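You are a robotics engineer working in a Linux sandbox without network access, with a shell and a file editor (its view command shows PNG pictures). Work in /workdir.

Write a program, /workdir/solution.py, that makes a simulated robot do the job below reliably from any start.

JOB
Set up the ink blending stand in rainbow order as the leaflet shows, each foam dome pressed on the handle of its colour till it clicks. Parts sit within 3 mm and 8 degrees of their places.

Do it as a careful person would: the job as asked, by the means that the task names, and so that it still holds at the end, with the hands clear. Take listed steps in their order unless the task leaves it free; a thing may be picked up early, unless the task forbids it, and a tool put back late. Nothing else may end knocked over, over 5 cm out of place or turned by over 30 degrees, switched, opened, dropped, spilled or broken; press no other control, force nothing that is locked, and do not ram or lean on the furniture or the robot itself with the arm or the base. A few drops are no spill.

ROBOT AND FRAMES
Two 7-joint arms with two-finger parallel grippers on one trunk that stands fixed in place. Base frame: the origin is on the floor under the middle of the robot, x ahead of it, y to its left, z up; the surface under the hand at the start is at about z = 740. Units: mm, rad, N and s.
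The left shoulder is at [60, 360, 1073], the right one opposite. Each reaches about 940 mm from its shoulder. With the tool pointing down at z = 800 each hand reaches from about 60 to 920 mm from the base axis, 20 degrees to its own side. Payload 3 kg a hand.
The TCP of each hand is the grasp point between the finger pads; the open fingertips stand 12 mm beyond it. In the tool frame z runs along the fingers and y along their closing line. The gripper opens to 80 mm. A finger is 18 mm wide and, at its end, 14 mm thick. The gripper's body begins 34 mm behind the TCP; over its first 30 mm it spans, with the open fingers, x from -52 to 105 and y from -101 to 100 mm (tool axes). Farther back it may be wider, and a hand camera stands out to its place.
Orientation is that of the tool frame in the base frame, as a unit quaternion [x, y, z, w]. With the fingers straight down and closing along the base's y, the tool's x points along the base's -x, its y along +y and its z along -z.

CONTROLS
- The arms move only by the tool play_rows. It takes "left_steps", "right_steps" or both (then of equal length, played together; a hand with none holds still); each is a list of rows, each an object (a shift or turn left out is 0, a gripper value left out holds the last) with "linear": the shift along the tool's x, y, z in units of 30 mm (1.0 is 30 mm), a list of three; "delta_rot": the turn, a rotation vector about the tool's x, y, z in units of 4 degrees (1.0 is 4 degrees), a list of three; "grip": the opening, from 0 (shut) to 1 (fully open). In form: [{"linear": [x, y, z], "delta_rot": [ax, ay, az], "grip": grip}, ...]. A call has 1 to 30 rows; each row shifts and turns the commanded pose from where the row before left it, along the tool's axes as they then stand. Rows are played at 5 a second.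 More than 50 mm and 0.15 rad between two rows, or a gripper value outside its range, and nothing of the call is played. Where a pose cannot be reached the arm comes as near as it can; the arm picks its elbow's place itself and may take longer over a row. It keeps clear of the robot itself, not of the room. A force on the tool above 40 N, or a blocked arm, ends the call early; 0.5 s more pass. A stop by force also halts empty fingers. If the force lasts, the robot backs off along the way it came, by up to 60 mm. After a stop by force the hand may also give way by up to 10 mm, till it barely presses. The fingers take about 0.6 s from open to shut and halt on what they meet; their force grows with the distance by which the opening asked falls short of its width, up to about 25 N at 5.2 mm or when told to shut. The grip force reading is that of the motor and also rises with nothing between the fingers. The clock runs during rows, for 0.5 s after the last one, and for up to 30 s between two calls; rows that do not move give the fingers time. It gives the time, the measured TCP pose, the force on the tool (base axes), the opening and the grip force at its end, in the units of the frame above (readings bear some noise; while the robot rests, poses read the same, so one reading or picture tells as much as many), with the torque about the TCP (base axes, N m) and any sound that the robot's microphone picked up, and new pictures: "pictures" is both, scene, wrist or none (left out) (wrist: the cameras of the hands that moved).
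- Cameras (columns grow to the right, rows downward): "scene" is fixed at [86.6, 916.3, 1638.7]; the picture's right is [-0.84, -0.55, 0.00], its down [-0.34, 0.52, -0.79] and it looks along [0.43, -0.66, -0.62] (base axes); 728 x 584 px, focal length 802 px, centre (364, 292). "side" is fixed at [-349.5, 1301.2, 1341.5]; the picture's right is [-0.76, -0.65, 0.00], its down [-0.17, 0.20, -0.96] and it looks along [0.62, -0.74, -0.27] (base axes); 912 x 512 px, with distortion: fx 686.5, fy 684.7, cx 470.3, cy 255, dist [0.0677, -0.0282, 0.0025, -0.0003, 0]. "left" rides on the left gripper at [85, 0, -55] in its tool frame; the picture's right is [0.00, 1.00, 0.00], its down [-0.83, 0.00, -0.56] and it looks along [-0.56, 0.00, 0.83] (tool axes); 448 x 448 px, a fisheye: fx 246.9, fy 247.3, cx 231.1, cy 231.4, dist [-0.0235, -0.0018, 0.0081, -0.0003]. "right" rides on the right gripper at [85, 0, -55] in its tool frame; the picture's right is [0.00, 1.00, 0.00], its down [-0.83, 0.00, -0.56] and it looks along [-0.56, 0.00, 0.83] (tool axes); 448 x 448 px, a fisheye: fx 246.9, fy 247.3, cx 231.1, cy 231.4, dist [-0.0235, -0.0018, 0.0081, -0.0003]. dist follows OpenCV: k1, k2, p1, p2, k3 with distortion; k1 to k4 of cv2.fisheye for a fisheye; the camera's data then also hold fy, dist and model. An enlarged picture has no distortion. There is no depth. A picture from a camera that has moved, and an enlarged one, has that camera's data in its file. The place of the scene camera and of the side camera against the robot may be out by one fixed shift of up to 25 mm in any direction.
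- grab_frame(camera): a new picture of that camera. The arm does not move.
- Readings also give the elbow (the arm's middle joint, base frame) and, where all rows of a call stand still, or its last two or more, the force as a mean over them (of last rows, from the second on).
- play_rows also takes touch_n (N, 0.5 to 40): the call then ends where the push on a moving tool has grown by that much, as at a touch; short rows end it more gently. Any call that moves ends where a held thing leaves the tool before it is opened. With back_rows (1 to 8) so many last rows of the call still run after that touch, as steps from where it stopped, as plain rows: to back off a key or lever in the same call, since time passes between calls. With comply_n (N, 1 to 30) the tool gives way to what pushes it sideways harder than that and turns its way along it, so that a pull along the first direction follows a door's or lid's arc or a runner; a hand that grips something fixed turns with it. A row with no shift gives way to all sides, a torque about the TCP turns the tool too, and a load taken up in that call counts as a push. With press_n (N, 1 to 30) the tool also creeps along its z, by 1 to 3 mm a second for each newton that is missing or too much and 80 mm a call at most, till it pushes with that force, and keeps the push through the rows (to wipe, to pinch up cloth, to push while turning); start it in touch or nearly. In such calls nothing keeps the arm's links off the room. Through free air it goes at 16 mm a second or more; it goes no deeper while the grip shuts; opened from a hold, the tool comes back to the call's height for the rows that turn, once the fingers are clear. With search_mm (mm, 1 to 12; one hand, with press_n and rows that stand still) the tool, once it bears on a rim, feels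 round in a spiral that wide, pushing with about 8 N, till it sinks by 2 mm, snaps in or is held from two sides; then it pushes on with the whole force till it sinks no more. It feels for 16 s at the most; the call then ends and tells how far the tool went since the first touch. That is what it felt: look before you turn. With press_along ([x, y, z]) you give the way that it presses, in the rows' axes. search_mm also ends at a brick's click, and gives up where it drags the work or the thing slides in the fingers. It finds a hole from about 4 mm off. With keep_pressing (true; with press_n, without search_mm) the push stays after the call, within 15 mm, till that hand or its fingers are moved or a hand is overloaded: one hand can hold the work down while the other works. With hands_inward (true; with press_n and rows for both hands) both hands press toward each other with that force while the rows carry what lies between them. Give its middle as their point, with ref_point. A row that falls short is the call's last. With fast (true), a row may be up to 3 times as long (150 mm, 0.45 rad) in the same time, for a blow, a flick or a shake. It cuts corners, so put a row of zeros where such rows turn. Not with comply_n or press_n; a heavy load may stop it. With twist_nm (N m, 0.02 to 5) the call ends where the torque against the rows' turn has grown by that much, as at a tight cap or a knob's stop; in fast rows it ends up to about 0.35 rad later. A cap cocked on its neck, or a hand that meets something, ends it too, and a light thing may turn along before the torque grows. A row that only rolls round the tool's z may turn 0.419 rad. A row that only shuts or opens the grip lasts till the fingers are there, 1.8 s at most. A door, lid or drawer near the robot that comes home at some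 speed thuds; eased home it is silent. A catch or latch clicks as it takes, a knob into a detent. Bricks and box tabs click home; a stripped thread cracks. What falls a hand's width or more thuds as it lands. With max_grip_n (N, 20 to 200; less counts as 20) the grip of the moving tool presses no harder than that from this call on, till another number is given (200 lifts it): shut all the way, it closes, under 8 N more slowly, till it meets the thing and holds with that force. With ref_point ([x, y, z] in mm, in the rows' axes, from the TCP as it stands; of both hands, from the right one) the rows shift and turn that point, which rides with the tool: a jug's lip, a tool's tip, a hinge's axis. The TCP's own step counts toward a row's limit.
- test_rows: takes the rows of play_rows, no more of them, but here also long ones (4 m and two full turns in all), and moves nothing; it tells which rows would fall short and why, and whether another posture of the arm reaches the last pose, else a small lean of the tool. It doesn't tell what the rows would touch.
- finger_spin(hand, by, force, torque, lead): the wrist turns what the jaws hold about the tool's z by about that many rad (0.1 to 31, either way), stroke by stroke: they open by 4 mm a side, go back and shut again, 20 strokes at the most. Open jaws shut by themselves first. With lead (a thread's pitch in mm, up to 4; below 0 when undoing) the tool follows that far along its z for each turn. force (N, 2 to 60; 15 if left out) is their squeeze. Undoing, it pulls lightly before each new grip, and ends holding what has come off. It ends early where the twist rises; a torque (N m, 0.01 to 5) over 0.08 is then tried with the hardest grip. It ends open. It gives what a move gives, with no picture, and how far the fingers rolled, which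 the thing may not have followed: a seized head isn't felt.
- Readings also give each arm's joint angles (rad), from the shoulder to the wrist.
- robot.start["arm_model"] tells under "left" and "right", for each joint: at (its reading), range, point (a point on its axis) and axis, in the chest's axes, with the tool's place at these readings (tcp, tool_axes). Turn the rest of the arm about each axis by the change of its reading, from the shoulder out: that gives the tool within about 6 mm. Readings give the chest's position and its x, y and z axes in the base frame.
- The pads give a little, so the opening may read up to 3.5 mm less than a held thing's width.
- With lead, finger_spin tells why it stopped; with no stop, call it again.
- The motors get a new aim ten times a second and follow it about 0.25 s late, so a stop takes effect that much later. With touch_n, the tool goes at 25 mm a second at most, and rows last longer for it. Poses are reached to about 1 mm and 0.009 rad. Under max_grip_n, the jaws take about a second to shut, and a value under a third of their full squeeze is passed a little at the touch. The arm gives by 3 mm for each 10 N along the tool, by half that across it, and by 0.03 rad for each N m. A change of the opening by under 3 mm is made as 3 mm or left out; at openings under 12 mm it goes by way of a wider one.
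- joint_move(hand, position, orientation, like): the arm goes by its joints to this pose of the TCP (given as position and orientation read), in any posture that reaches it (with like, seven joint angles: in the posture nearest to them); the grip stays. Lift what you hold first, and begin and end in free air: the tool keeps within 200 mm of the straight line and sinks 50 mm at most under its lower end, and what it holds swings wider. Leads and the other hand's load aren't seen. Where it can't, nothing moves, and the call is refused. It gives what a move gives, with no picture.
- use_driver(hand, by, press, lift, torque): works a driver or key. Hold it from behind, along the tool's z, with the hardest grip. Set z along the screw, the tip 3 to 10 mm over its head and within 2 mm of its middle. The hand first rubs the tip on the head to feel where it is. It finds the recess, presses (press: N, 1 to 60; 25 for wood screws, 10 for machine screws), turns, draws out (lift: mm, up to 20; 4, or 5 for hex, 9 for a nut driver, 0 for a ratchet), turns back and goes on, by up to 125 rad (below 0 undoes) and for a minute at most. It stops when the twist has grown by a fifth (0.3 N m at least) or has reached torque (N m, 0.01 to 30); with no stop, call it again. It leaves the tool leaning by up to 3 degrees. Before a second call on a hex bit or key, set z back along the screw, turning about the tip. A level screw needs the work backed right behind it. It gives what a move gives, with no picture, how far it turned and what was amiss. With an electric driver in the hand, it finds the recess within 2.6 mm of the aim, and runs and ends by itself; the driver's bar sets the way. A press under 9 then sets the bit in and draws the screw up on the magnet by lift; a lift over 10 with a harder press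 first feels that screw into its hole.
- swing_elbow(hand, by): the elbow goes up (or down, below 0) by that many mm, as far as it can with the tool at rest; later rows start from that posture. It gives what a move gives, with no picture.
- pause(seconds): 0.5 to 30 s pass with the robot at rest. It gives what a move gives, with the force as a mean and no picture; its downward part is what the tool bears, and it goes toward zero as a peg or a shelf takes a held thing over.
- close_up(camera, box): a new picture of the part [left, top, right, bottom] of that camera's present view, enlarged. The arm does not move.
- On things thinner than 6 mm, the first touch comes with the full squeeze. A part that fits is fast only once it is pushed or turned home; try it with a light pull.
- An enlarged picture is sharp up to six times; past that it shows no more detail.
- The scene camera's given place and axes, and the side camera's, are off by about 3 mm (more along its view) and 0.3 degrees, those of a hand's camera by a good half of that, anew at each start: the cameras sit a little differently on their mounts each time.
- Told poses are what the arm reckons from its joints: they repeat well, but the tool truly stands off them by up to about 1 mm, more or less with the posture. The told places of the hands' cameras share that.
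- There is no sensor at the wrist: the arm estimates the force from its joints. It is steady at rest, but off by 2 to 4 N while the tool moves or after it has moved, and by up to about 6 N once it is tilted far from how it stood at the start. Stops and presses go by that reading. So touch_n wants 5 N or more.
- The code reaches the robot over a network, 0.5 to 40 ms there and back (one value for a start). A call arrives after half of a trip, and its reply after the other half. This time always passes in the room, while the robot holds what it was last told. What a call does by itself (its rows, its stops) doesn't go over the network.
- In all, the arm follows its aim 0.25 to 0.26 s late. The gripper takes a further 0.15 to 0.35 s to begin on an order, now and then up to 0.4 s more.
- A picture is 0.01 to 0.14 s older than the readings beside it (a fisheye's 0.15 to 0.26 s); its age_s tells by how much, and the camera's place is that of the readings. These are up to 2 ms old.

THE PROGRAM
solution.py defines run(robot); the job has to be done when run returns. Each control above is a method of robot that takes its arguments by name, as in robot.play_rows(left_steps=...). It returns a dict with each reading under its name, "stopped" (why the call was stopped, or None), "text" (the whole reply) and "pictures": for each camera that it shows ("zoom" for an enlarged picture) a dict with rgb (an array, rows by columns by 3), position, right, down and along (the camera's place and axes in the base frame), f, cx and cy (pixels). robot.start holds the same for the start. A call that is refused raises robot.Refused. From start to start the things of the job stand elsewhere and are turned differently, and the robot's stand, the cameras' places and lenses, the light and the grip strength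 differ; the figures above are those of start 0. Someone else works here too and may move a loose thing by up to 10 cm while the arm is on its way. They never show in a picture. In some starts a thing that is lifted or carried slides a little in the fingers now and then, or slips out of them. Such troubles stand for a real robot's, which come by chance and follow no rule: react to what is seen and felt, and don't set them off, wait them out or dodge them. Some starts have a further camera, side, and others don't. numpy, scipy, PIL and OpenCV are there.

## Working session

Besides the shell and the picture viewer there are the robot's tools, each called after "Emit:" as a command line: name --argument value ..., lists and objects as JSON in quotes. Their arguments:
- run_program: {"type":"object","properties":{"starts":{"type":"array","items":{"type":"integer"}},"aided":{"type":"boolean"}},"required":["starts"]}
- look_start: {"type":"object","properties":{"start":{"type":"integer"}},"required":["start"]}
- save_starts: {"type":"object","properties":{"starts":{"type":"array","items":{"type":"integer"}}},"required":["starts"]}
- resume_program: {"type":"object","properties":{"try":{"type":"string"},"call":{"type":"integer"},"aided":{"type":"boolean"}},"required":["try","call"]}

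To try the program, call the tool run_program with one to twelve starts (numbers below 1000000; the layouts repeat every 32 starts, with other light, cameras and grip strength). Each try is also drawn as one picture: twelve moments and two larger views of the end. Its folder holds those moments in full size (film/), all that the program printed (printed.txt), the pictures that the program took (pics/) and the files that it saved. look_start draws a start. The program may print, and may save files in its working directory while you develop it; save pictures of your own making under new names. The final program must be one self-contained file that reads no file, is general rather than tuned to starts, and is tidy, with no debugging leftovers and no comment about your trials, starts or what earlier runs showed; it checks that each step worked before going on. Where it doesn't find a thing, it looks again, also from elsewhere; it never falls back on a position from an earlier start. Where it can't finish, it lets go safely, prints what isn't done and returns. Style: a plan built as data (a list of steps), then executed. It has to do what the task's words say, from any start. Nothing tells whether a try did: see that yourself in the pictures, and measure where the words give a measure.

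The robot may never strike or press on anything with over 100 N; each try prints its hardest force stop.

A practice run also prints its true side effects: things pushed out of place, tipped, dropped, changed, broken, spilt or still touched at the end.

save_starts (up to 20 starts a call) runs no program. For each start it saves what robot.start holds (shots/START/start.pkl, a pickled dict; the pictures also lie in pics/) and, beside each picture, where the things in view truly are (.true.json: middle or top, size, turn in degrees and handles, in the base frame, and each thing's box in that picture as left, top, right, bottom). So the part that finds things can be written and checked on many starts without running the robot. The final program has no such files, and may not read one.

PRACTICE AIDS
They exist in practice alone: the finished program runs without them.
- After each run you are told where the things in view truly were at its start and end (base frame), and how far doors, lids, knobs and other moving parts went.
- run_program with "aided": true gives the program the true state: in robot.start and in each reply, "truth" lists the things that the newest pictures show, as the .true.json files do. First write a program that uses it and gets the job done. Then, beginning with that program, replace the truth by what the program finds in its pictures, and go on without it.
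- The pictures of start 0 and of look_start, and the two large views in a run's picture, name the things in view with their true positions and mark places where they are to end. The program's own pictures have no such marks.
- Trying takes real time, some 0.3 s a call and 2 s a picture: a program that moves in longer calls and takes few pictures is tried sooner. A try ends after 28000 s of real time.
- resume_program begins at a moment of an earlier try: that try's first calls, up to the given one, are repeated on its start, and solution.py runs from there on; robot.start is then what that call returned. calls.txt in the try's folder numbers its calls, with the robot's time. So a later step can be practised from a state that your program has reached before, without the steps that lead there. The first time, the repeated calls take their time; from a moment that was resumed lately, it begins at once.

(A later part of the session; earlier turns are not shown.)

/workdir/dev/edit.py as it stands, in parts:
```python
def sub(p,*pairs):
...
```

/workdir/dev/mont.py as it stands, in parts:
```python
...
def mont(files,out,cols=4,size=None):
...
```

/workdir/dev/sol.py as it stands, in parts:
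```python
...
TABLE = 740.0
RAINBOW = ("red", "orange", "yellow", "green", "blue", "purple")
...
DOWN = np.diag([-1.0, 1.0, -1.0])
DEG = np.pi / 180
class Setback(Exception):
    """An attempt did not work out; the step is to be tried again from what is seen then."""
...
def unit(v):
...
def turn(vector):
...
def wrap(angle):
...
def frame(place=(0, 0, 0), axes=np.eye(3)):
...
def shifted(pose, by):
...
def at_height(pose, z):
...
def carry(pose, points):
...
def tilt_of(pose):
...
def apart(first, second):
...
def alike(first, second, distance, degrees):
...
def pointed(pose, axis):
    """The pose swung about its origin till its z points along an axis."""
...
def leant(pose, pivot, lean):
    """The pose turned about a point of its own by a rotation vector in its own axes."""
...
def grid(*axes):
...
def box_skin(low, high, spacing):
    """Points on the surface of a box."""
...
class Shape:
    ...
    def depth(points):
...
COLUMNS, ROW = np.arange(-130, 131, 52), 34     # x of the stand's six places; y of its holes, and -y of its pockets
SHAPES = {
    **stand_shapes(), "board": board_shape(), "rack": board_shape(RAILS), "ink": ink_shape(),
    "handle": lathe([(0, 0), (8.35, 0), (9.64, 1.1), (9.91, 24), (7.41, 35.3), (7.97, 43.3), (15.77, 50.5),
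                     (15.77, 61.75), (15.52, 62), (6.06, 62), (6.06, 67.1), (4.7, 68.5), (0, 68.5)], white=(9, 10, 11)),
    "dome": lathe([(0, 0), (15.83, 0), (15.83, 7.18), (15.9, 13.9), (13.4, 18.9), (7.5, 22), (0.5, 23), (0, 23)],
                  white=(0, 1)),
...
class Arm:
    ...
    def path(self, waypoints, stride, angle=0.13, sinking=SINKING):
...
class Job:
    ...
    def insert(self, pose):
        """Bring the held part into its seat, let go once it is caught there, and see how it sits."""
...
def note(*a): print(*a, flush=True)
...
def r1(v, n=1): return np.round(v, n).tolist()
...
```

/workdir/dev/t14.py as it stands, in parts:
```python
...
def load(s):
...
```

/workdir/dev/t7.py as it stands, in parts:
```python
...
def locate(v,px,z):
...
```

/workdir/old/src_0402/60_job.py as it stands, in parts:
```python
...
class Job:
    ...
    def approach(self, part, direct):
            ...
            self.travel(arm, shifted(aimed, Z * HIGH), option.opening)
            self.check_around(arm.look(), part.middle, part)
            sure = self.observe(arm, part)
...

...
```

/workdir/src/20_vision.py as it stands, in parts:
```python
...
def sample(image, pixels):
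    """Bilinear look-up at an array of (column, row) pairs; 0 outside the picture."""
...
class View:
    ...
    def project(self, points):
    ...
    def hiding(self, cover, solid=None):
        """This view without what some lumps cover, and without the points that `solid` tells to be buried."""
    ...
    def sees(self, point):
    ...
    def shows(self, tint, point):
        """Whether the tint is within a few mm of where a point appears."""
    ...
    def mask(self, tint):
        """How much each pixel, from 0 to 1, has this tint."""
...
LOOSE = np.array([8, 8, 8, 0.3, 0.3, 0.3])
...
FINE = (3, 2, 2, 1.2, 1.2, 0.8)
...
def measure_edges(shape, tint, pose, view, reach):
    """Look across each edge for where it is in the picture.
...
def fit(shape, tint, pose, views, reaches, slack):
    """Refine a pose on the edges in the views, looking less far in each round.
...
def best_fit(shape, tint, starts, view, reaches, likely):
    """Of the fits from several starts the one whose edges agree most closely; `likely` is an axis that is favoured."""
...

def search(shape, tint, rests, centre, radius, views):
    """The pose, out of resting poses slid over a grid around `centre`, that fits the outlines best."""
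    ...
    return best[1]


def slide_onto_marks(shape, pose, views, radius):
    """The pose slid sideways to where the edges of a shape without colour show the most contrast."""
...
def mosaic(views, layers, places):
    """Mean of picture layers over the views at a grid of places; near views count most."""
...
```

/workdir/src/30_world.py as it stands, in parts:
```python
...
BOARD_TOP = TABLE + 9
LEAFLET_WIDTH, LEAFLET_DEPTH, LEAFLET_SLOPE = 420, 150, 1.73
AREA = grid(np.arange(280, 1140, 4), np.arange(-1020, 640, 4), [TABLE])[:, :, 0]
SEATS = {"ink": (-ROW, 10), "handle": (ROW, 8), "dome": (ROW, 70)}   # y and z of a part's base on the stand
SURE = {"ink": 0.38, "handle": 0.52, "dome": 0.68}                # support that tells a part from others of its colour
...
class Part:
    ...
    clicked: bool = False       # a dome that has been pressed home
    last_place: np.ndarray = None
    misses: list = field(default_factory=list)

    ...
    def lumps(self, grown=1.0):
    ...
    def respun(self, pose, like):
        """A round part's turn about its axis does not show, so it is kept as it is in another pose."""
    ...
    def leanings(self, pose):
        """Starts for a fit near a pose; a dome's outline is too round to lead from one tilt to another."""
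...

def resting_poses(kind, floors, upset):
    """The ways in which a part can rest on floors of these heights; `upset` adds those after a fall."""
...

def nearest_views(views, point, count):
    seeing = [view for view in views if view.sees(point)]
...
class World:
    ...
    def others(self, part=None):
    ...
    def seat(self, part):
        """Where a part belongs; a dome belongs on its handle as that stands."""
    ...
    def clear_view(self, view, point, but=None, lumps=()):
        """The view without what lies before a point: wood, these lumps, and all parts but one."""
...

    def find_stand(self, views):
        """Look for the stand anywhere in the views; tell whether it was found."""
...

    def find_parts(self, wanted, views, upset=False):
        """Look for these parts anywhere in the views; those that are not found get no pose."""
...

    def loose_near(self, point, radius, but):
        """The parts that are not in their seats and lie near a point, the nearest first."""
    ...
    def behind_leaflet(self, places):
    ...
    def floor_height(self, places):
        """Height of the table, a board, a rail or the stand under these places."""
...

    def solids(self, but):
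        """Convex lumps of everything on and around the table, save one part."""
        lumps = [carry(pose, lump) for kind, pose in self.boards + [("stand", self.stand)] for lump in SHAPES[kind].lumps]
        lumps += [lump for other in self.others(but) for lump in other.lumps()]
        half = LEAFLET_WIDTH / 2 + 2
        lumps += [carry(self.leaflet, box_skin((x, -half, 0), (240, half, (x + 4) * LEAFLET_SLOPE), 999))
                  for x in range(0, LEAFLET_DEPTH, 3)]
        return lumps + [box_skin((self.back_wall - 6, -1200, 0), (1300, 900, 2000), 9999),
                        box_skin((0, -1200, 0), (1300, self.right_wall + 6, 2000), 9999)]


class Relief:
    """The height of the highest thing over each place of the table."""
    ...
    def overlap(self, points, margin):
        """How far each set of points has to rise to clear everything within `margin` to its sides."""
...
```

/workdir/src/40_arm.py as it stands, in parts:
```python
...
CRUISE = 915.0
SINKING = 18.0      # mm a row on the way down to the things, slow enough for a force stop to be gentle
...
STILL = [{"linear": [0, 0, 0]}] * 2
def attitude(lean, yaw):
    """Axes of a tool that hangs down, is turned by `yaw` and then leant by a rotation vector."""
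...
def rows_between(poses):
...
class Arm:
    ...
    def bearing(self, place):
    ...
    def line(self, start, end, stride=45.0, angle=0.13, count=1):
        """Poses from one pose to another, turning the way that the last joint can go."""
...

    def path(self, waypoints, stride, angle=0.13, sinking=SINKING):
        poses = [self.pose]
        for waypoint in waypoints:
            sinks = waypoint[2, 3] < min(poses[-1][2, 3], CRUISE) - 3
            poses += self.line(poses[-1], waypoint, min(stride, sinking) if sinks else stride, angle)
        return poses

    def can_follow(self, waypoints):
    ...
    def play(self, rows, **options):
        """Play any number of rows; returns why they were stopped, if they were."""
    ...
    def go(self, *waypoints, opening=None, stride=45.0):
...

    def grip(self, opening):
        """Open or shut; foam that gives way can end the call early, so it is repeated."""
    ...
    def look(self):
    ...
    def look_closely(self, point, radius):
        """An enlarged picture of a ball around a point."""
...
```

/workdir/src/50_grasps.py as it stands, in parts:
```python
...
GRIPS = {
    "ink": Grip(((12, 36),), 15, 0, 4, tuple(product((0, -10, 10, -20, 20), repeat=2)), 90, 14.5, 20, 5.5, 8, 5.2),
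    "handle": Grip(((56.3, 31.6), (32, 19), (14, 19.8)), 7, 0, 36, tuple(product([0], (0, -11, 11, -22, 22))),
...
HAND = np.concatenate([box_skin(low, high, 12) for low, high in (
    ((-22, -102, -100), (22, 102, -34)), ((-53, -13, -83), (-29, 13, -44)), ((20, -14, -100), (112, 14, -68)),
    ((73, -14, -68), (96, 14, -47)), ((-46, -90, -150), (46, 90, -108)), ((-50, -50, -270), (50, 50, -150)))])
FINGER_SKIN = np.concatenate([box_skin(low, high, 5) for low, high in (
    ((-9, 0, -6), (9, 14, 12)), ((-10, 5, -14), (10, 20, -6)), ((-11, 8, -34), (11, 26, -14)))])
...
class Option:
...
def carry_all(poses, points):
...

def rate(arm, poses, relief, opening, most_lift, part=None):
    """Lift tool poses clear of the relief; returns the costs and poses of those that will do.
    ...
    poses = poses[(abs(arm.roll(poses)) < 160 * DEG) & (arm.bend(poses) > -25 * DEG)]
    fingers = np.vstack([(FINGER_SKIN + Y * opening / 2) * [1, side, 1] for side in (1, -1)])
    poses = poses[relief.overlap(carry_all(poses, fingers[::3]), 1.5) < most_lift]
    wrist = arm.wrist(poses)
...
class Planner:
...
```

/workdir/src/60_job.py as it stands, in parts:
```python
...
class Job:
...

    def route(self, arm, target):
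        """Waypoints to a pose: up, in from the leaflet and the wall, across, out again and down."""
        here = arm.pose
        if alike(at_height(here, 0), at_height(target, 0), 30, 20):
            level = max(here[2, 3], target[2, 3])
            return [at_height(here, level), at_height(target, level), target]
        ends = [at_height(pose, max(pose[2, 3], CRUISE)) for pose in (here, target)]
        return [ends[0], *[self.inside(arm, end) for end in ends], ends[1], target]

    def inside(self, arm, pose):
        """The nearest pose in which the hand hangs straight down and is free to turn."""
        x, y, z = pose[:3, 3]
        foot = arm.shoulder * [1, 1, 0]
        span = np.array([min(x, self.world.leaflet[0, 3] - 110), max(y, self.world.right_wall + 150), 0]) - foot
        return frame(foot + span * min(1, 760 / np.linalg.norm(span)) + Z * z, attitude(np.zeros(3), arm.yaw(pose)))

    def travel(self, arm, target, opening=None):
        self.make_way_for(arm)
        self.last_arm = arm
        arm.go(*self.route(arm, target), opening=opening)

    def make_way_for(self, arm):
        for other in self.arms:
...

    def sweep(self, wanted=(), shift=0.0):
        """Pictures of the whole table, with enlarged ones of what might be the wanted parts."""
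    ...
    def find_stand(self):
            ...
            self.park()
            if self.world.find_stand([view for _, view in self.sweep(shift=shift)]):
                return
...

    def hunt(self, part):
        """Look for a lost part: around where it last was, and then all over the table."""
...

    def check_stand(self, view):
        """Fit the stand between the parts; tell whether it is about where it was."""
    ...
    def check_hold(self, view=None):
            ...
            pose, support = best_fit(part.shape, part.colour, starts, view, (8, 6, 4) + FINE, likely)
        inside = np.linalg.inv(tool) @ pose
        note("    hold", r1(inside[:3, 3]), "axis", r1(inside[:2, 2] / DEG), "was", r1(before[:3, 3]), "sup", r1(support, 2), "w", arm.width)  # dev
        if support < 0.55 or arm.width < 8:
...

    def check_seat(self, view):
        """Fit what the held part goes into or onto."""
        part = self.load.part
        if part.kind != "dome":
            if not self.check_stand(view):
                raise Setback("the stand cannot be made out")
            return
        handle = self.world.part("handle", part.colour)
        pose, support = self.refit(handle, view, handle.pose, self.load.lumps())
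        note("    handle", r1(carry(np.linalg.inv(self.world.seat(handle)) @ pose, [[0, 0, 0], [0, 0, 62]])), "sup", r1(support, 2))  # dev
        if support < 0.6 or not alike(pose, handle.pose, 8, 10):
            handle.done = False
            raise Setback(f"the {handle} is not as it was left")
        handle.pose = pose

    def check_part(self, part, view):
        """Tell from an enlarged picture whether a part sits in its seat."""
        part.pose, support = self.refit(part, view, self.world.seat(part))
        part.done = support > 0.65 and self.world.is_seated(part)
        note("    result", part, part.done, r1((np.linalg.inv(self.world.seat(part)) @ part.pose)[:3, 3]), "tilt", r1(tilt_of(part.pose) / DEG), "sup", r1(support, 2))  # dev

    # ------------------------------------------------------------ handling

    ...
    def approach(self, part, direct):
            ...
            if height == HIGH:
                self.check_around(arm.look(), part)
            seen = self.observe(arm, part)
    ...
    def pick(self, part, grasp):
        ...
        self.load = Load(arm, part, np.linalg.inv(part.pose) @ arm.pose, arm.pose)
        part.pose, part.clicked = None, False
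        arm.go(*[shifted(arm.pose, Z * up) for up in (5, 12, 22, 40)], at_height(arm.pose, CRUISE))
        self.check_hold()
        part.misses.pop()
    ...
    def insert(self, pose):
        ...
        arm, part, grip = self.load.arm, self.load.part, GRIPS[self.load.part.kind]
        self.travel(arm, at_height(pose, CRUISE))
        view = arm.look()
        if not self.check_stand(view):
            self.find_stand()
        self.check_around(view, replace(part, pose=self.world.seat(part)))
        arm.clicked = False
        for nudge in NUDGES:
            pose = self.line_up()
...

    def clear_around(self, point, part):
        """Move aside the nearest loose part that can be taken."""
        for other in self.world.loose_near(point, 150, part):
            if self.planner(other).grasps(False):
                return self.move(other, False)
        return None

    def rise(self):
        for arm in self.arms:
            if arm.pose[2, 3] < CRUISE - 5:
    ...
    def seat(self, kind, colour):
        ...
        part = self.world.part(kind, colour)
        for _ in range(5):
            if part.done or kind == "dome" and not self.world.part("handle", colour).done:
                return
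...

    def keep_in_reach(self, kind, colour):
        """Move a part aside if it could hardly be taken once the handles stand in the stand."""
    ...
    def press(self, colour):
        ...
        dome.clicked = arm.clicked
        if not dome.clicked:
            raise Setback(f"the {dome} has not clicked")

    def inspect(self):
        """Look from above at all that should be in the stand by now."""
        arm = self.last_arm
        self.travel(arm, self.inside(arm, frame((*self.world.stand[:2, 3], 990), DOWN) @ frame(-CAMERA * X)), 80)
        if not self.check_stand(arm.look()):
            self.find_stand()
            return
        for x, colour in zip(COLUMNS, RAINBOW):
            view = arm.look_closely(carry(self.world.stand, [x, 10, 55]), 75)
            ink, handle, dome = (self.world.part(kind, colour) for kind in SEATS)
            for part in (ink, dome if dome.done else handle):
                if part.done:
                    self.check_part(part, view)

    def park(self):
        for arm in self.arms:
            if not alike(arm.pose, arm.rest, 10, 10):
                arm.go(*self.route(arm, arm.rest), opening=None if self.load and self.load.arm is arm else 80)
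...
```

View /workdir/pics/z.png

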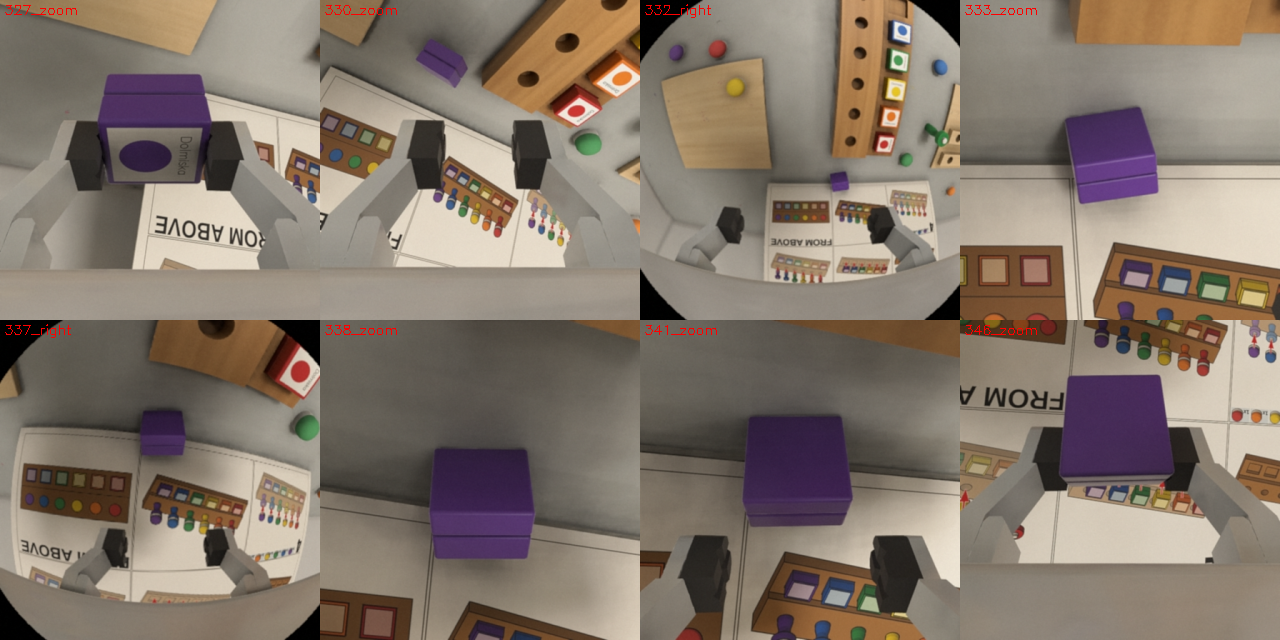

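```bash
cd /workdir && ls shots shots/0 shots/0/pics runs | head -80; python3 - <<'E'
import sys; sys.path.insert(0,'dev')
from mont import mont
import glob
fs=[glob.glob('shots/%d/pics/*scene.png'%k)[0] for k in range(16) if glob.glob('shots/%d/pics/*scene.png'%k)]
mont(fs,'pics/z.png',4,400)
E
```

```text
runs:
002_start1
003_start1
004_start6
005_start0
006_start0
007_start0
008_start0
008_start3
009_start0
009_start1
009_start10
009_start11
009_start2
009_start3
009_start4
009_start5
009_start6
009_start7
009_start8
009_start9
010_start12
010_start13
010_start14
010_start15
010_start38
010_start39
011_start0
012_start0
012_start2
012_start3
012_start4
012_start6
012_start9
013_start0
014_start0
014_start3

shots:
0
1
10
11
12
13
14
15
2
3
4
5
6
7
8
9

shots/0:
pics
start.pkl

shots/0/pics:
000_left.json
000_left.png
000_left.true.json
000_right.json
000_right.png
000_right.true.json
000_scene.json
000_scene.png
000_scene.true.json
000_side.json
000_side.png
000_side.true.json
```

View /workdir/pics/z.png

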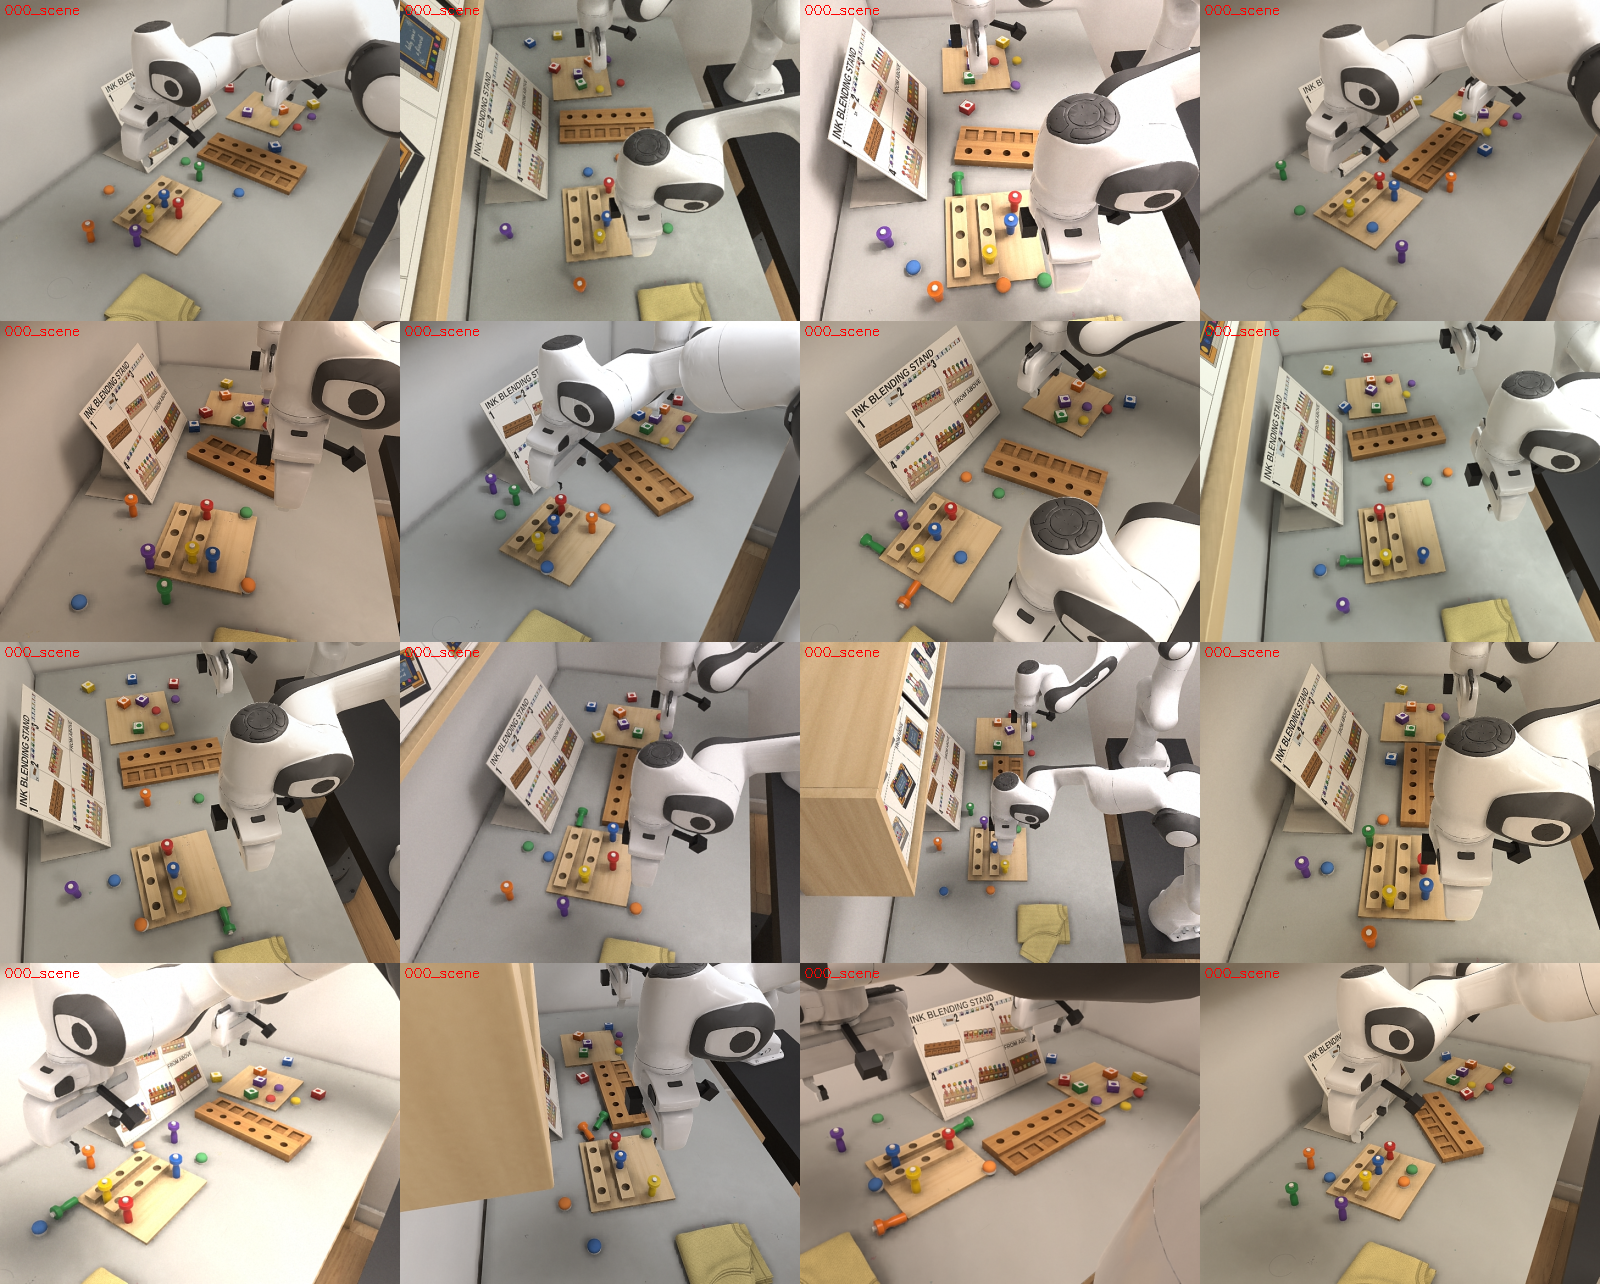

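```bash
cd /workdir && cat dev/edit.py && cat dev/v1.py && cp -r src old/src_014
```

```text
def sub(p,*pairs):
    p='/workdir/src/'+p
    s=open(p).read()
    for a,b in pairs:
        if isinstance(a,tuple): a=s[s.index(a[0]):s.index(a[1],s.index(a[0])) if a[1] else None]
        assert s.count(a)==1,(p,a,s.count(a))
        s=s.replace(a,b)
    open(p,'w').write(s)
"""kinematic dry run of the plan on surveyed worlds"""
import sys; sys.path.insert(0,'/workdir/dev')
from t14 import *
S.note=lambda *a:None
class Dry(S.Job):
    def __init__(s,W):
        s.world=W; s.arms=arms; s.load=None; s.log=[]; s.last_arm=arms[0]; s.n=0
    def first_in_reach(s,o): return o[0] if o else None
    def survey(s): pass
    def inspect(s): pass
    def park(s): pass
    def press(s,c):
        d=s.world.part('dome',c)
        if d.done and not d.clicked:
            d.clicked=any(s.choose_place(S.Planner.seatings,a,d,S.frame(S.Z*35,S.DOWN)) is not None for a in arms)
    def recover(s,e): s.log.append('!!'+str(e))
    def move(s,part,direct):
        if part.pose is None: part.pose=s.world.seat(part); part.done=True; s.log.append('lost '+str(part)); return
        g=s.choose_grasp(part,direct); s.n+=1
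        hold=np.linalg.inv(part.pose)@g.pose; tilt=S.tilt_of(part.pose)/S.DEG; part.pose=None
        for w in [S.Planner.seatings]*g.direct+[S.Planner.standings,S.Planner.layings]:
            p=s.choose_place(w,g.arm,part,hold)
            if p is not None: break
        else: s.log.append('NOPLACE '+str(part)); p=g.pose
        part.pose=p@np.linalg.inv(hold)
        if w is S.Planner.seatings: part.pose=s.world.seat(part); part.done=True
        else: part.pose=S.shifted(part.pose,S.Z*(740-np.concatenate(part.lumps())[:,2].min()))
        if not part.done or g.cost>5: s.log.append('%s%s%s(%d):%s c%.0f t%d %s'%('' if direct else '*',part.kind[0],part.colour[0],tilt,g.arm.side[0],g.cost,np.degrees(np.arccos(min(1,-g.pose[2,2]))),w.__name__[:3]))
if __name__=='__main__':
  for s in map(int,sys.argv[1:]):
    W=load(s); J=Dry(W); t0=time.time()
    for step,*a in S.build_plan():
        try: getattr(J,step)(*a)
        except S.Setback as e: J.recover(e)
    print(s,'%ds'%(time.time()-t0),J.n,'moves',' | '.join(J.log),'LEFT',[str(p) for p in W.parts if not p.done or p.kind=='dome' and not p.clicked],flush=True)
```

```bash
cd /workdir && cat > dev/e1.py <<'E'
import sys; sys.path.insert(0,'/workdir/dev')
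from edit import sub
sub('20_vision.py',
(('def search(','def slide_onto_marks'),'''def search(shape, tint, poses, extent, views):
    """Each pose slid, by up to `extent` along the three axes, to where its outline fits best; the best first."""
    shifts = grid(*[np.arange(-most, most + 1, 3.5) for most in extent]).reshape(-1, 3)
    found = []
    for pose in poses:
        middle = carry(pose, shape.middle)
        gain, count = np.zeros(len(shifts)), 10.0
        for view in views:
            points, normals, coloured = shape.edges(pose, view.eye)
            points, normals = points[coloured][::2], normals[coloured][::2]
            if len(points):
                slide = (view.project(middle + shifts) - view.project(middle))[:, None]
                inner, outer = (view.project(points + normals * gap) + slide for gap in (-2.2, 2.2))
                free = sample(view.open, outer)
                gain += ((sample(view.mask(tint), inner) - sample(view.mask(tint), outer)) * free).sum(1)
                count += free.sum(1)
        found.append(((gain / count).max(), shifted(pose, shifts[np.argmax(gain / count)])))
    return [pose for _, pose in sorted(found, key=lambda pair: -pair[0])]


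def fit_any_way_up(shape, tint, turns, centre, views):
    """Pose and support of a shape that lies near `centre`, turned about like one of `turns`."""
    def merit(result):
        edges = [measure_edges(shape, tint, result[0], view, 1.2)[2:5] for view in views]
        return sum((np.minimum(strength * 2, 1) * (np.abs(found) < 0.7) - 0.6)[coloured].sum()
                   for found, strength, coloured in edges)

    starts = search(shape, tint, [frame(centre - axes @ shape.middle, axes) for axes in turns], (7, 7, 7), views)[:8]
    starts += [leant(start, shape.middle, X * np.pi) for start in starts]
    return max((fit(shape, tint, start, views, (6, 5, 4) + FINE, LOOSE) for start in starts), key=merit)


def along_sight(pose, eye, point, normal, level):
    """The pose slid along the line of sight, which a picture tells least well, till one of its points
    is near the plane in which it is expected."""
    point = carry(pose, point)
    sight = unit(point - eye)
    slide = (level - point @ normal) / (sight @ normal)
    return shifted(pose, sight * slide * 0.7) if abs(slide) < 6 else pose


'''))
sub('30_world.py',
('''    last_place: np.ndarray = None
''','''    support: float = 0.0        # how well it fitted the pictures in which it was found
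    studied: bool = False       # its pose comes from pictures from several sides
    hunts: int = 0              # how often it has been searched for in vain
    last_place: np.ndarray = None
'''),
(('def resting_poses','def nearest_views'),'''def resting_poses(kind, place, floors):
    """The usual ways in which a part rests at a place, on floors of these heights."""
    shape = SHAPES[kind]
    ways = {"ink": [(0, 15, 90)], "handle": [(0, 360, 360), (83, 20, 360)], "dome": [(0, 360, 360)]}[kind]
    turns = [turn(Z * yaw * DEG) @ turn(Y * tilt * DEG) for tilt, step, last in ways for yaw in range(0, last, step)]
    return [frame((place - axes @ shape.middle) * [1, 1, 0] + Z * (floor - (shape.skin @ axes[2]).min()), axes)
            for axes in turns for floor in floors]


def all_turns(kind):
    """Orientations, evenly spread, in which a part may come to lie after a fall."""
    step = np.pi / 8
    return [turn(Z * yaw) @ turn(Y * tilt) @ turn(Z * spin) for tilt in np.arange(9) * step
            for yaw in np.linspace(0, 2 * np.pi, max(1, round(16 * np.sin(tilt))), endpoint=False)
            for spin in np.arange(4 if kind == "ink" else 1) * step]


'''),
(('    def find_parts(','    def loose_near'),'''    def without_known(self, views, colours):
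        """The views without the known parts of these colours."""
        known = [lump for part in self.others() if part.colour in colours for lump in part.lumps(1.2)]
        return [view.hiding(known) for view in views]

    def find_parts(self, wanted, views):
        """Look for these parts, resting as usual, anywhere in the views; those that are not found get no pose.

        Returns the places where their colours show, the plainest first.
        """
        for part in wanted:
            part.pose, part.studied = None, False
        colours = sorted({part.colour for part in wanted})
        views = self.without_known(views, colours)
        levels = np.array([mosaic(views, lambda v: [v.mask(c) for c in colours], AREA + Z * height)[0]
                           for height in (12, 24, 38, 58)])
        floor, in_front, places = self.floor_height(AREA), ~self.behind_leaflet(AREA), []
        for colour, votes in zip(colours, levels.swapaxes(0, 1)):
            votes = np.max([cv2.GaussianBlur(v, (0, 0), 1.8) - cv2.GaussianBlur(v, (0, 0), 14) for v in votes], 0)
            peaks = np.argwhere((votes == cv2.dilate(votes, np.ones((9, 9)))) & (votes > 0.17) & in_front)
            finds = []
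            for i, j in sorted(peaks, key=lambda peak: -votes[tuple(peak)])[:8]:
                near = floor[max(i - 5, 0):i + 6, max(j - 5, 0):j + 6]
                floors = {near.min(), min(near.max(), BOARD_TOP)}
                places.append(AREA[i, j] + Z * 25)
                chosen = nearest_views(views, places[-1], 4)
                for part in wanted:
                    if part.colour == colour and chosen:
                        extent = np.array([1, 1, 0]) * (28 if part.kind == "handle" else 17.5)
                        rests = resting_poses(part.kind, AREA[i, j], floors)
                        start = search(part.shape, colour, rests, extent, chosen)[0]
                        finds.append((*fit(part.shape, colour, start, chosen, (5, 4, 3, 2), LOOSE), part))
            for pose, support, part in sorted(finds, key=lambda find: -find[1]):
                middle = carry(pose, part.shape.middle)
                taken = any(other.colour == colour and other.shape.depth(carry(np.linalg.inv(other.pose), middle)) > -7
                            for other in self.others())
                if part.pose is None and support > SURE[part.kind] and not taken:
                    part.pose, part.support = pose, support
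        return places

    def find_upset(self, part, views, place):
        """Look for a part that may lie any way up near a place, in views from several sides."""
        part.pose = None
        views = [self.clear_view(view, place) for view in self.without_known(views, [part.colour])]
        steps = np.arange(-54, 55, 3)
        cells = (place * [1, 1, 0] + grid(steps, steps, np.arange(TABLE + 2, TABLE + 100, 3))).reshape(len(steps), -1, 3)
        weight = np.mean([sample(view.mask(part.colour) * view.open, view.project(cells)) for view in views], 0) ** 8
        if weight.sum() > 10:
            centre = np.average(cells.reshape(-1, 3), 0, weight.ravel())
            pose, part.support = fit_any_way_up(part.shape, part.colour, all_turns(part.kind), centre, views)
            self.dbg = (pose, centre)  # dev
            part.pose, part.studied = (pose, True) if part.support > 0.6 else (None, False)

    def is_seated(self, part, slack=1.0):
        """Whether a part sits in its seat; a dome that has clicked cannot sit askew, however it looks."""
        error = np.linalg.inv(self.seat(part)) @ part.pose
        yaw = abs(wrap(4 * np.arctan2(error[1, 0], error[0, 0]))) / 4 if part.kind == "ink" else 0
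        rise = {"ink": 2.5, "handle": 3.0, "dome": 4.2}[part.kind]
        shares = (np.linalg.norm(error[:2, 3]) / 3, abs(error[2, 3]) / rise, max(tilt_of(error), yaw) / (7 * DEG))
        return max(shares) < (4 if part.clicked else slack)

'''),
('''        lumps = [carry(pose, lump) for kind, pose in self.boards + [("stand", self.stand)] for lump in SHAPES[kind].lumps]
        lumps += [lump for other in self.others(but) for lump in other.lumps()]
        half = LEAFLET_WIDTH / 2 + 2
        lumps += [carry(self.leaflet, box_skin((x, -half, 0), (240, half, (x + 4) * LEAFLET_SLOPE), 999))
                  for x in range(0, LEAFLET_DEPTH, 3)]
        return lumps + [box_skin((self.back_wall - 6, -1200, 0), (1300, 900, 2000), 9999),
                        box_skin((0, -1200, 0), (1300, self.right_wall + 6, 2000), 9999)]
''','''        half = LEAFLET_WIDTH / 2 + 2
        leaflet = [carry(self.leaflet, box_skin((x, -half, 0), (240, half, (x + 4) * LEAFLET_SLOPE), 999))
                   for x in range(0, LEAFLET_DEPTH, 3)]
        walls = [box_skin((self.back_wall - 6, -1200, 0), (1300, 900, 2000), 9999),
                 box_skin((0, -1200, 0), (1300, self.right_wall + 6, 2000), 9999)]
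        return self.things(but) + leaflet + walls
'''),
('''    def solids(self, but):
''','''    def things(self, but=None):
        """Convex lumps of the boards, the stand and all parts but one."""
        wood = [carry(at_height(pose, TABLE), lump) for kind, pose in self.boards + [("stand", self.stand)]
                for lump in SHAPES[kind].lumps]
        return wood + [lump for other in self.others(but) for lump in other.lumps()]

    def solids(self, but=None):
'''),
)
sub('50_grasps.py',
('90, 14.5, 20, 5.5, 8, 5.2)','90, 15, 20, 7.5, 8, 5.5)'),
('''def rate(arm,''','''def finger_points(opening):
    return np.vstack([(FINGER_SKIN + Y * opening / 2) * [1, side, 1] for side in (1, -1)])


def rate(arm,'''),
('''    fingers = np.vstack([(FINGER_SKIN + Y * opening / 2) * [1, side, 1] for side in (1, -1)])
''','''    fingers = finger_points(opening)
'''),
)
sub('40_arm.py',
('''    def path(self, waypoints, stride, angle=0.13, sinking=SINKING):
        poses = [self.pose]
        for waypoint in waypoints:
            sinks = waypoint[2, 3] < min(poses[-1][2, 3], CRUISE) - 3
            poses += self.line(poses[-1], waypoint, min(stride, sinking) if sinks else stride, angle)
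        return poses
''','''    def path(self, waypoints, stride, angle=0.13, sinking=SINKING):
        poses = [self.pose]
        for waypoint in waypoints:
            drop = poses[-1][2, 3] - waypoint[2, 3] if waypoint[2, 3] < CRUISE - 3 else 0
            poses += self.line(poses[-1], waypoint, stride, angle, max(1, int(np.ceil(drop / sinking))))
        return poses
'''),
('''    def grip(self''','''    def press(self, forces):
        """Press along the tool with one force after the other till it clicks, and back off; tell whether it did."""
        self.clicked = False
        for force in forces:
            if not self.clicked:
                self.play(STILL * 2, press_n=force)
                note("    pressed", force, r1(self.pose[:3, 3]), self.readings[self.side + "_wrist_force"], self.clicked)  # dev
        self.play(rows_between(self.path([shifted(self.pose, Z * 48)], 12)) + STILL)
        return self.clicked

    def grip(self'''),
)
sub('60_job.py',
(('    def route(','    def inside'),'''    def route(self, arm, target):
        """Waypoints to a pose: up, in from the leaflet and the wall, across, out again and down."""
        here = arm.pose
        if alike(at_height(here, 0), at_height(target, 0), 30, 20):
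            level = max(here[2, 3], target[2, 3])
            return [at_height(here, level), at_height(target, level), target]
        corners = [here, self.inside(arm, here), self.inside(arm, target), target]
        level = self.carrying_height(corners) if self.load and self.load.arm is arm else CRUISE
        return [at_height(corner, max(corner[2, 3], level)) for corner in corners] + [target]

    def carrying_height(self, corners):
        """How high the hand has to pass these poses with its load, which is not to fall far if it slips."""
        arm, corners = self.load.arm, [at_height(corner, CRUISE) for corner in corners]
        poses = np.array([pose for pair in zip(corners, corners[1:]) for pose in arm.line(*pair, 20)])
        held = carry(np.linalg.inv(self.load.hold), self.load.part.shape.skin[::3])
        points = carry_all(poses, np.vstack([HAND, finger_points(arm.width), held]))
        things = np.concatenate(self.world.things())
        near = (np.linalg.norm(things[:, None, :2] - poses[::2, :2, 3], axis=-1) < 120).any(1)
        over_things = things[near, 2].max(initial=TABLE) - points[..., 2].min()
        return CRUISE + min(max(over_things, Relief(self.world.solids()).overlap(points, 9).max()) + 18, 0)

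'''),
(('    def sweep(','    def find_stand'),'''    def sweep(self, shift=0.0):
        """Pictures of the whole table, each with the arm that took it."""
        views = []
        for x, left, right, z, lean in SWEEP:
            goals = [frame((x - shift, y + shift, z), attitude(-Y * lean * DEG, 0)) for y in (left, right)]
            count = max(len(arm.line(arm.pose, goal)) for arm, goal in zip(self.arms, goals))
            steps = {arm.side + "_steps": rows_between([arm.pose] + arm.line(arm.pose, goal, count=count)) + STILL
                     for arm, goal in zip(self.arms, goals)}
            reply = self.robot.play_rows(pictures="wrist", **steps)
            self.readings.update(reply)
            for arm in self.arms:
                arm.last_view = arm.view(reply["pictures"][arm.side])
                views.append((arm, arm.last_view))
        return views

    def nearest_arm(self, place):
        return min(self.arms, key=lambda arm: np.linalg.norm(place - arm.shoulder))

    def face(self, arm, place, roll):
        """Bring the hand's camera to look at a place, from the side that this roll of the hand gives if it can."""
        ahead = arm.bearing(place) - arm.sign * 45 * DEG
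        spot = self.inside(arm, at_height(frame(place - turn(Z * (ahead + roll)) @ X * 70, DOWN), CRUISE))[:3, 3]
        roll = np.clip(wrap(np.arctan2(*(place - spot)[1::-1]) - ahead), -135 * DEG, 135 * DEG)
        pose = frame(spot, attitude(np.zeros(3), ahead + roll))
        if self.first_in_reach([Option(0, arm, pose)]):
            self.travel(arm, pose, 80)
        return alike(arm.pose, pose, 10, 10)

'''),
('self.sweep(shift=shift)','self.sweep(shift)'),
(('    def hunt(','    def check_stand'),'''    def locate(self, part, views):
        """Find a part in the views; unless it plainly rests as usual, study what has its colour from three sides."""
        places = self.world.find_parts([part], views)
        if part.pose is not None and part.support > 0.85:
            return
        tried = []
        for place in ([] if part.pose is None else [part.middle]) + places:
            if len(tried) < 3 and not part.studied and all(np.linalg.norm(place - other) > 50 for other in tried):
                tried.append(place)
                arm = self.nearest_arm(place)
                views = [arm.look_closely(place, 75) for roll in (-100, 0, 100) if self.face(arm, place, roll * DEG)]
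                self.world.find_upset(part, views, place)
                note("    studied", part, r1(place, 0), len(views), "sup", r1(part.support, 2), part.pose is not None and (r1(part.middle), r1(part.pose[:3, 2], 2)))  # dev

    def hunt(self, part):
        """Look for a lost part: around where it last was, and then all over the table."""
        if part.last_place is not None:
            arm = self.nearest_arm(part.last_place)
            self.travel(arm, self.inside(arm, frame((*part.last_place[:2], 1010), DOWN)), 80)
            self.locate(part, [arm.look()])
        for shift in (0, 40):
            if part.pose is None:
                self.park()
                self.locate(part, [view for _, view in self.sweep(shift)])
        if part.pose is None:
            part.hunts += 1
            raise Setback(f"the {part} is not to be seen")

    def refit(self, part, view, pose, lumps=()):
        """Fit a part near a pose in one view; returns the pose and its support."""
        view = self.world.clear_view(view, carry(pose, part.shape.middle), part, lumps)
        found, support = best_fit(part.shape, part.colour, part.leanings(pose), view, FINE, Z)
        if support < 0.85:
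            start = search(part.shape, part.colour, [pose], (14, 14, 0), [view])[0]
            found, support = best_fit(part.shape, part.colour, [found, *part.leanings(start)], view, (5, 4) + FINE, Z)
        return part.respun(found, pose), support

    def observe(self, arm, part):
        """Take the part's pose from an enlarged picture and tell so; if it is not there, search for it."""
        view = arm.look_closely(part.middle, 55)
        pose, support = self.refit(part, view, part.pose)
        note("    seen", part, r1(pose[:3, 3]), "tilt", r1(tilt_of(pose) / DEG), "sup", r1(support, 2), "moved", r1(apart(pose, part.pose)))  # dev
        if support < (0.55 if part.studied else 0.75):
            part.last_place = part.middle
            self.locate(part, [view, arm.look()])
            if part.pose is None:
                self.hunt(part)
            return False
        part.pose = pointed(pose, Z) if tilt_of(pose) < (7 if part.kind == "dome" else 3) * DEG else pose
        if np.linalg.norm(part.middle - self.world.seat(part)[:3, 3]) < 45 and self.check_stand(view):
            part.done = self.world.is_seated(part)
        return True

    def check_around(self, view, place, but):
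        """Find the loose things near a place again if the view does not show them where they were."""
        for other in self.world.loose_near(place, 240, but):
            clear = self.world.clear_view(view, other.middle, other, self.load.lumps() if self.load else [])
            if clear.sees(other.middle) and not clear.shows(other.colour, other.middle):
                last = other.pose
                self.world.find_parts([other], [clear])
                note("    neighbour", other, r1(last[:3, 3]), "->", None if other.pose is None else r1(other.pose[:3, 3]))  # dev
                other.pose = last if other.pose is None else other.pose

'''),
('''        inside = np.linalg.inv(tool) @ pose
        note("    hold", r1(inside[:3, 3]),''','''        inside, level = np.linalg.inv(tool) @ pose, unit(np.cross(Y, view.tool[2, :3]))
        raw = inside  # dev
        inside = along_sight(inside, carry(np.linalg.inv(tool), view.eye), self.load.hold[:3, 3], level, 0)
        note("    hold", r1(raw[:3, 3]), r1(inside[:3, 3]),'''),
(('    def check_seat(','    # ------------------------------------------------------------ handling'),'''    def check_seat(self, view):
        """Fit what the held part goes into or onto."""
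        part, found = self.load.part, self.check_stand(view)
        if part.kind == "dome":
            handle = self.world.part("handle", part.colour)
            pose, support = self.refit(handle, view, handle.pose, self.load.lumps())
            note("    handle", r1(carry(np.linalg.inv(self.world.seat(handle)) @ pose, [[0, 0, 0], [0, 0, 62]])), "sup", r1(support, 2))  # dev
            if support < 0.6 or not alike(pose, handle.pose, 8, 10):
                handle.done = False
                raise Setback(f"the {handle} is not as it was left")
            handle.pose = along_sight(pose, view.eye, Z * 62, Z, self.world.seat(handle)[2, 3] + 62)
        elif not found:
            raise Setback("the stand cannot be made out")

    def check_part(self, part, view, slack=1.0):
        """Tell from an enlarged picture whether a part sits in its seat."""
        part.pose, support = self.refit(part, view, self.world.seat(part))
        part.done = support > 0.65 and self.world.is_seated(part, slack)
        note("    result", part, part.done, r1((np.linalg.inv(self.world.seat(part)) @ part.pose)[:3, 3]), "tilt", r1(tilt_of(part.pose) / DEG), "sup", r1(support, 2))  # dev

'''),
('self.check_around(arm.look(), part)','self.check_around(arm.look(), part.middle, part)'),
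('''        part.pose, part.clicked = None, False
        arm.go(*[shifted(arm.pose, Z * up) for up in (5, 12, 22, 40)], at_height(arm.pose, CRUISE))
''','''        part.pose, part.clicked, part.studied = None, False, False
        arm.go(*[shifted(arm.pose, Z * up) for up in (5, 12, 22, 40)])
'''),
('''        self.travel(arm, at_height(pose, CRUISE))
        view = arm.look()
        if not self.check_stand(view):
            self.find_stand()
        self.check_around(view, replace(part, pose=self.world.seat(part)))
''','''        self.travel(arm, shifted(pose, Z * (grip.rim + 55)))
        view = arm.look()
        if not self.check_stand(view):
            self.find_stand()
        self.check_around(view, pose[:3, 3], part)
'''),
(('    def clear_around','    def rise'),'''    def clear_around(self, point, part):
        """Move aside the nearest loose part that can be taken; tell whether there was one."""
        for other in self.world.loose_near(point, 150, part):
            if self.planner(other).grasps(False):
                self.move(other, False)
                return True
        return False

'''),
(('        for _ in range(5):\n            if part.done or kind','    def keep_in_reach'),'''        for _ in range(6):
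            if part.done or part.hunts > 1 or kind == "dome" and not self.world.part("handle", colour).done:
                return
            try:
                if not self.planner(part).seat_is_free():
                    self.clear_around(self.world.seat(part)[:3, 3], part)
                try:
                    self.move(part, True)
                except NoWay:
                    if not self.clear_around(part.middle, part):
                        return
            except Setback as setback:
                self.recover(setback)

'''),
(('        arm.clicked = False\n        for force in (15','        if not dome.clicked:\n            raise'),'''        dome.clicked = arm.press((15, 23, 30, 30))
'''),
(('    def inspect(','    def park'),'''    def inspect(self):
        """Look at all that should be in the stand by now."""
        for pair in np.split(np.arange(6), 3):
            place = carry(self.world.stand, [COLUMNS[pair].mean(), 0, 40])
            if not self.face(self.last_arm, place, 0):
                continue
            if not self.check_stand(self.last_arm.look()):
                self.find_stand()
                continue
            for k in pair:
                view = self.last_arm.look_closely(carry(self.world.stand, [COLUMNS[k], 10, 50]), 75)
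                ink, handle, dome = (self.world.part(kind, RAINBOW[k]) for kind in SEATS)
                for part in (ink, dome if dome.done else handle):
                    if part.done and self.world.clear_view(view, part.middle, part).sees(part.middle):
                        self.check_part(part, view, 2.0)

'''),
)
E
python3 dev/e1.py && python3 build.py dev && grep -n "upset\|dbg" src/*.py dev/t9.py dev/t14.py | cut -c1-170; cat dev/t9.py dev/t14.py
```

```text
src/30_world.py:154:        self.dbg = (pose, support)  # dev
src/30_world.py:207:    def find_upset(self, part, views, place):
src/30_world.py:217:            self.dbg = (pose, centre)  # dev
src/60_job.py:136:                self.world.find_upset(part, views, place)
src/60_job.py:194:        if not found or apart(before, self.world.stand) > 2.5: note("    stand", r1(self.world.dbg[0][:3, 3] - before[:3, 3]), "sup", r1(self.world.dbg[
dev/t9.py:30:            if np.linalg.norm(e)>2.5 or abs(dt)>7 or abs(dy)>4 or p.dbg[0]<.7: print('  ',p,'err',e.round(1),'tilt',t['tilt'],round(dt),'yaw',round(dy),p.dbg
dev/t9.py:31:        elif p.dbg[0]<.7: print('  ',p,p.dbg[1])
import sys,time,pickle; sys.path.insert(0,'/workdir/dev')
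from data import *; import sol as S
from mont import mont
def views_of(d):
    V=survey(d);out=[]
    for h in ('left','right'):
        P=[p for k,p in V if k==h]
        white=S.table_white(P)
        off=S.camera_offset([S.View(p,tool_of(p),80,np.zeros(3),white) for p in P])
        out+=[S.View(p,tool_of(p),80,off,white) for p in P]
        print(' ',h,white,off.round(2),end='')
    print()
    return out
if __name__=='__main__':
  for d in survey_runs():
    s=start_of(d)
    if sys.argv[1:] and str(s) not in sys.argv[1:]: continue
    t0=time.time();print('start',s)
    views=views_of(d);W=S.World();W.find_room(views);t1=time.time()
    ok=W.find_stand(views);t2=time.time();W.find_parts(W.parts,views);T=truth(s)
    yaw=lambda p:np.degrees(np.arctan2(p[1,0],p[0,0]))
    print('  leaflet',W.leaflet[:2,3],round(yaw(W.leaflet)),'walls',W.back_wall,W.right_wall,'boards',[(sh,P[:2,3].round(1).tolist(),round(yaw(P),1).item()) for sh,P in W.boards],'stand err',(W.stand[:2,3]-T['stand']['centre'][:2]).round(1),round((yaw(W.stand)-T['stand']['yaw']+180)%360-180,1),'t',np.round([t1-t0,t2-t1,time.time()-t2],1))
    E=[]
    for p in W.parts:
        if p.pose is None: print('  MISSING',p);continue
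        t=T.get((p.kind,p.colour))
        if t:
            e=p.middle-t['centre'];dt=np.degrees(S.tilt_of(p.pose))-t['tilt'];dy=(yaw(p.pose)-t['yaw']+45)%90-45 if p.kind=='ink' else 0
            E.append(e)
            if np.linalg.norm(e)>2.5 or abs(dt)>7 or abs(dy)>4 or p.dbg[0]<.7: print('  ',p,'err',e.round(1),'tilt',t['tilt'],round(dt),'yaw',round(dy),p.dbg[1])
        elif p.dbg[0]<.7: print('  ',p,p.dbg[1])
    print('  mean err',np.mean(E,0).round(2),np.std(E,0).round(2))
    pickle.dump(W,open('/workdir/dev/world%d.pkl'%s,'wb'))
import sys; sys.path.insert(0,'/workdir/dev')
from t9 import *
rd={'left_position':[400,480,1030],'right_position':[400,-480,1030],'left_orientation':[0,1,0,0],'right_orientation':[0,1,0,0]}
arms=[S.Arm(None,h,rd) for h in ('left','right')]
def load(s):
    W=pickle.load(open('dev/world%d.pkl'%s,'rb'));T=truth(s)
    for p in W.parts:
        t=T.get((p.kind,p.colour))
        if p.pose is None: continue
        if (t['tilt']<3 if t else S.tilt_of(p.pose)<.25 and p.kind=='dome'):
            m=p.middle if not t else np.array(t['centre'])
            z=t['foot_top_z'][0] if t else W.floor_height(m[None])[0]
            p.pose=S.frame((m[0],m[1],z),S.turn(S.Z*np.arctan2(p.pose[1,0],p.pose[0,0])))
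        elif t: p.pose=S.shifted(p.pose,np.array(t['centre'])-p.middle)
    return W
def show(p,g):
    far=min(np.linalg.norm(p.middle-a.shoulder) for a in arms)
    if not g: return 'NONE %s %s far %d tilt %d'%(p,p.middle.round(),far,np.degrees(S.tilt_of(p.pose)))
    o=g[0];return '%s%s:%s c%.1f t%d o%d far%d'%(p.kind[0],p.colour[0],o.arm.side[0],o.cost,np.degrees(np.arccos(min(1,-o.pose[2,2]))),o.opening,far)
if __name__=='__main__':
  for s in map(int,sys.argv[1:]):
    W=load(s);out=[];t0=time.time()
    for kind in S.SEATS:
      for p in W.parts:
        if p.kind==kind and p.pose is not None:
            g=S.Planner(W,arms,p).grasps()
            if not g or g[0].cost>9: out.append(show(p,g))
      for p in W.parts:
        if p.kind==kind: p.pose=W.seat(p);p.done=True
    print(s,round(time.time()-t0),' | '.join(out),flush=True)
```

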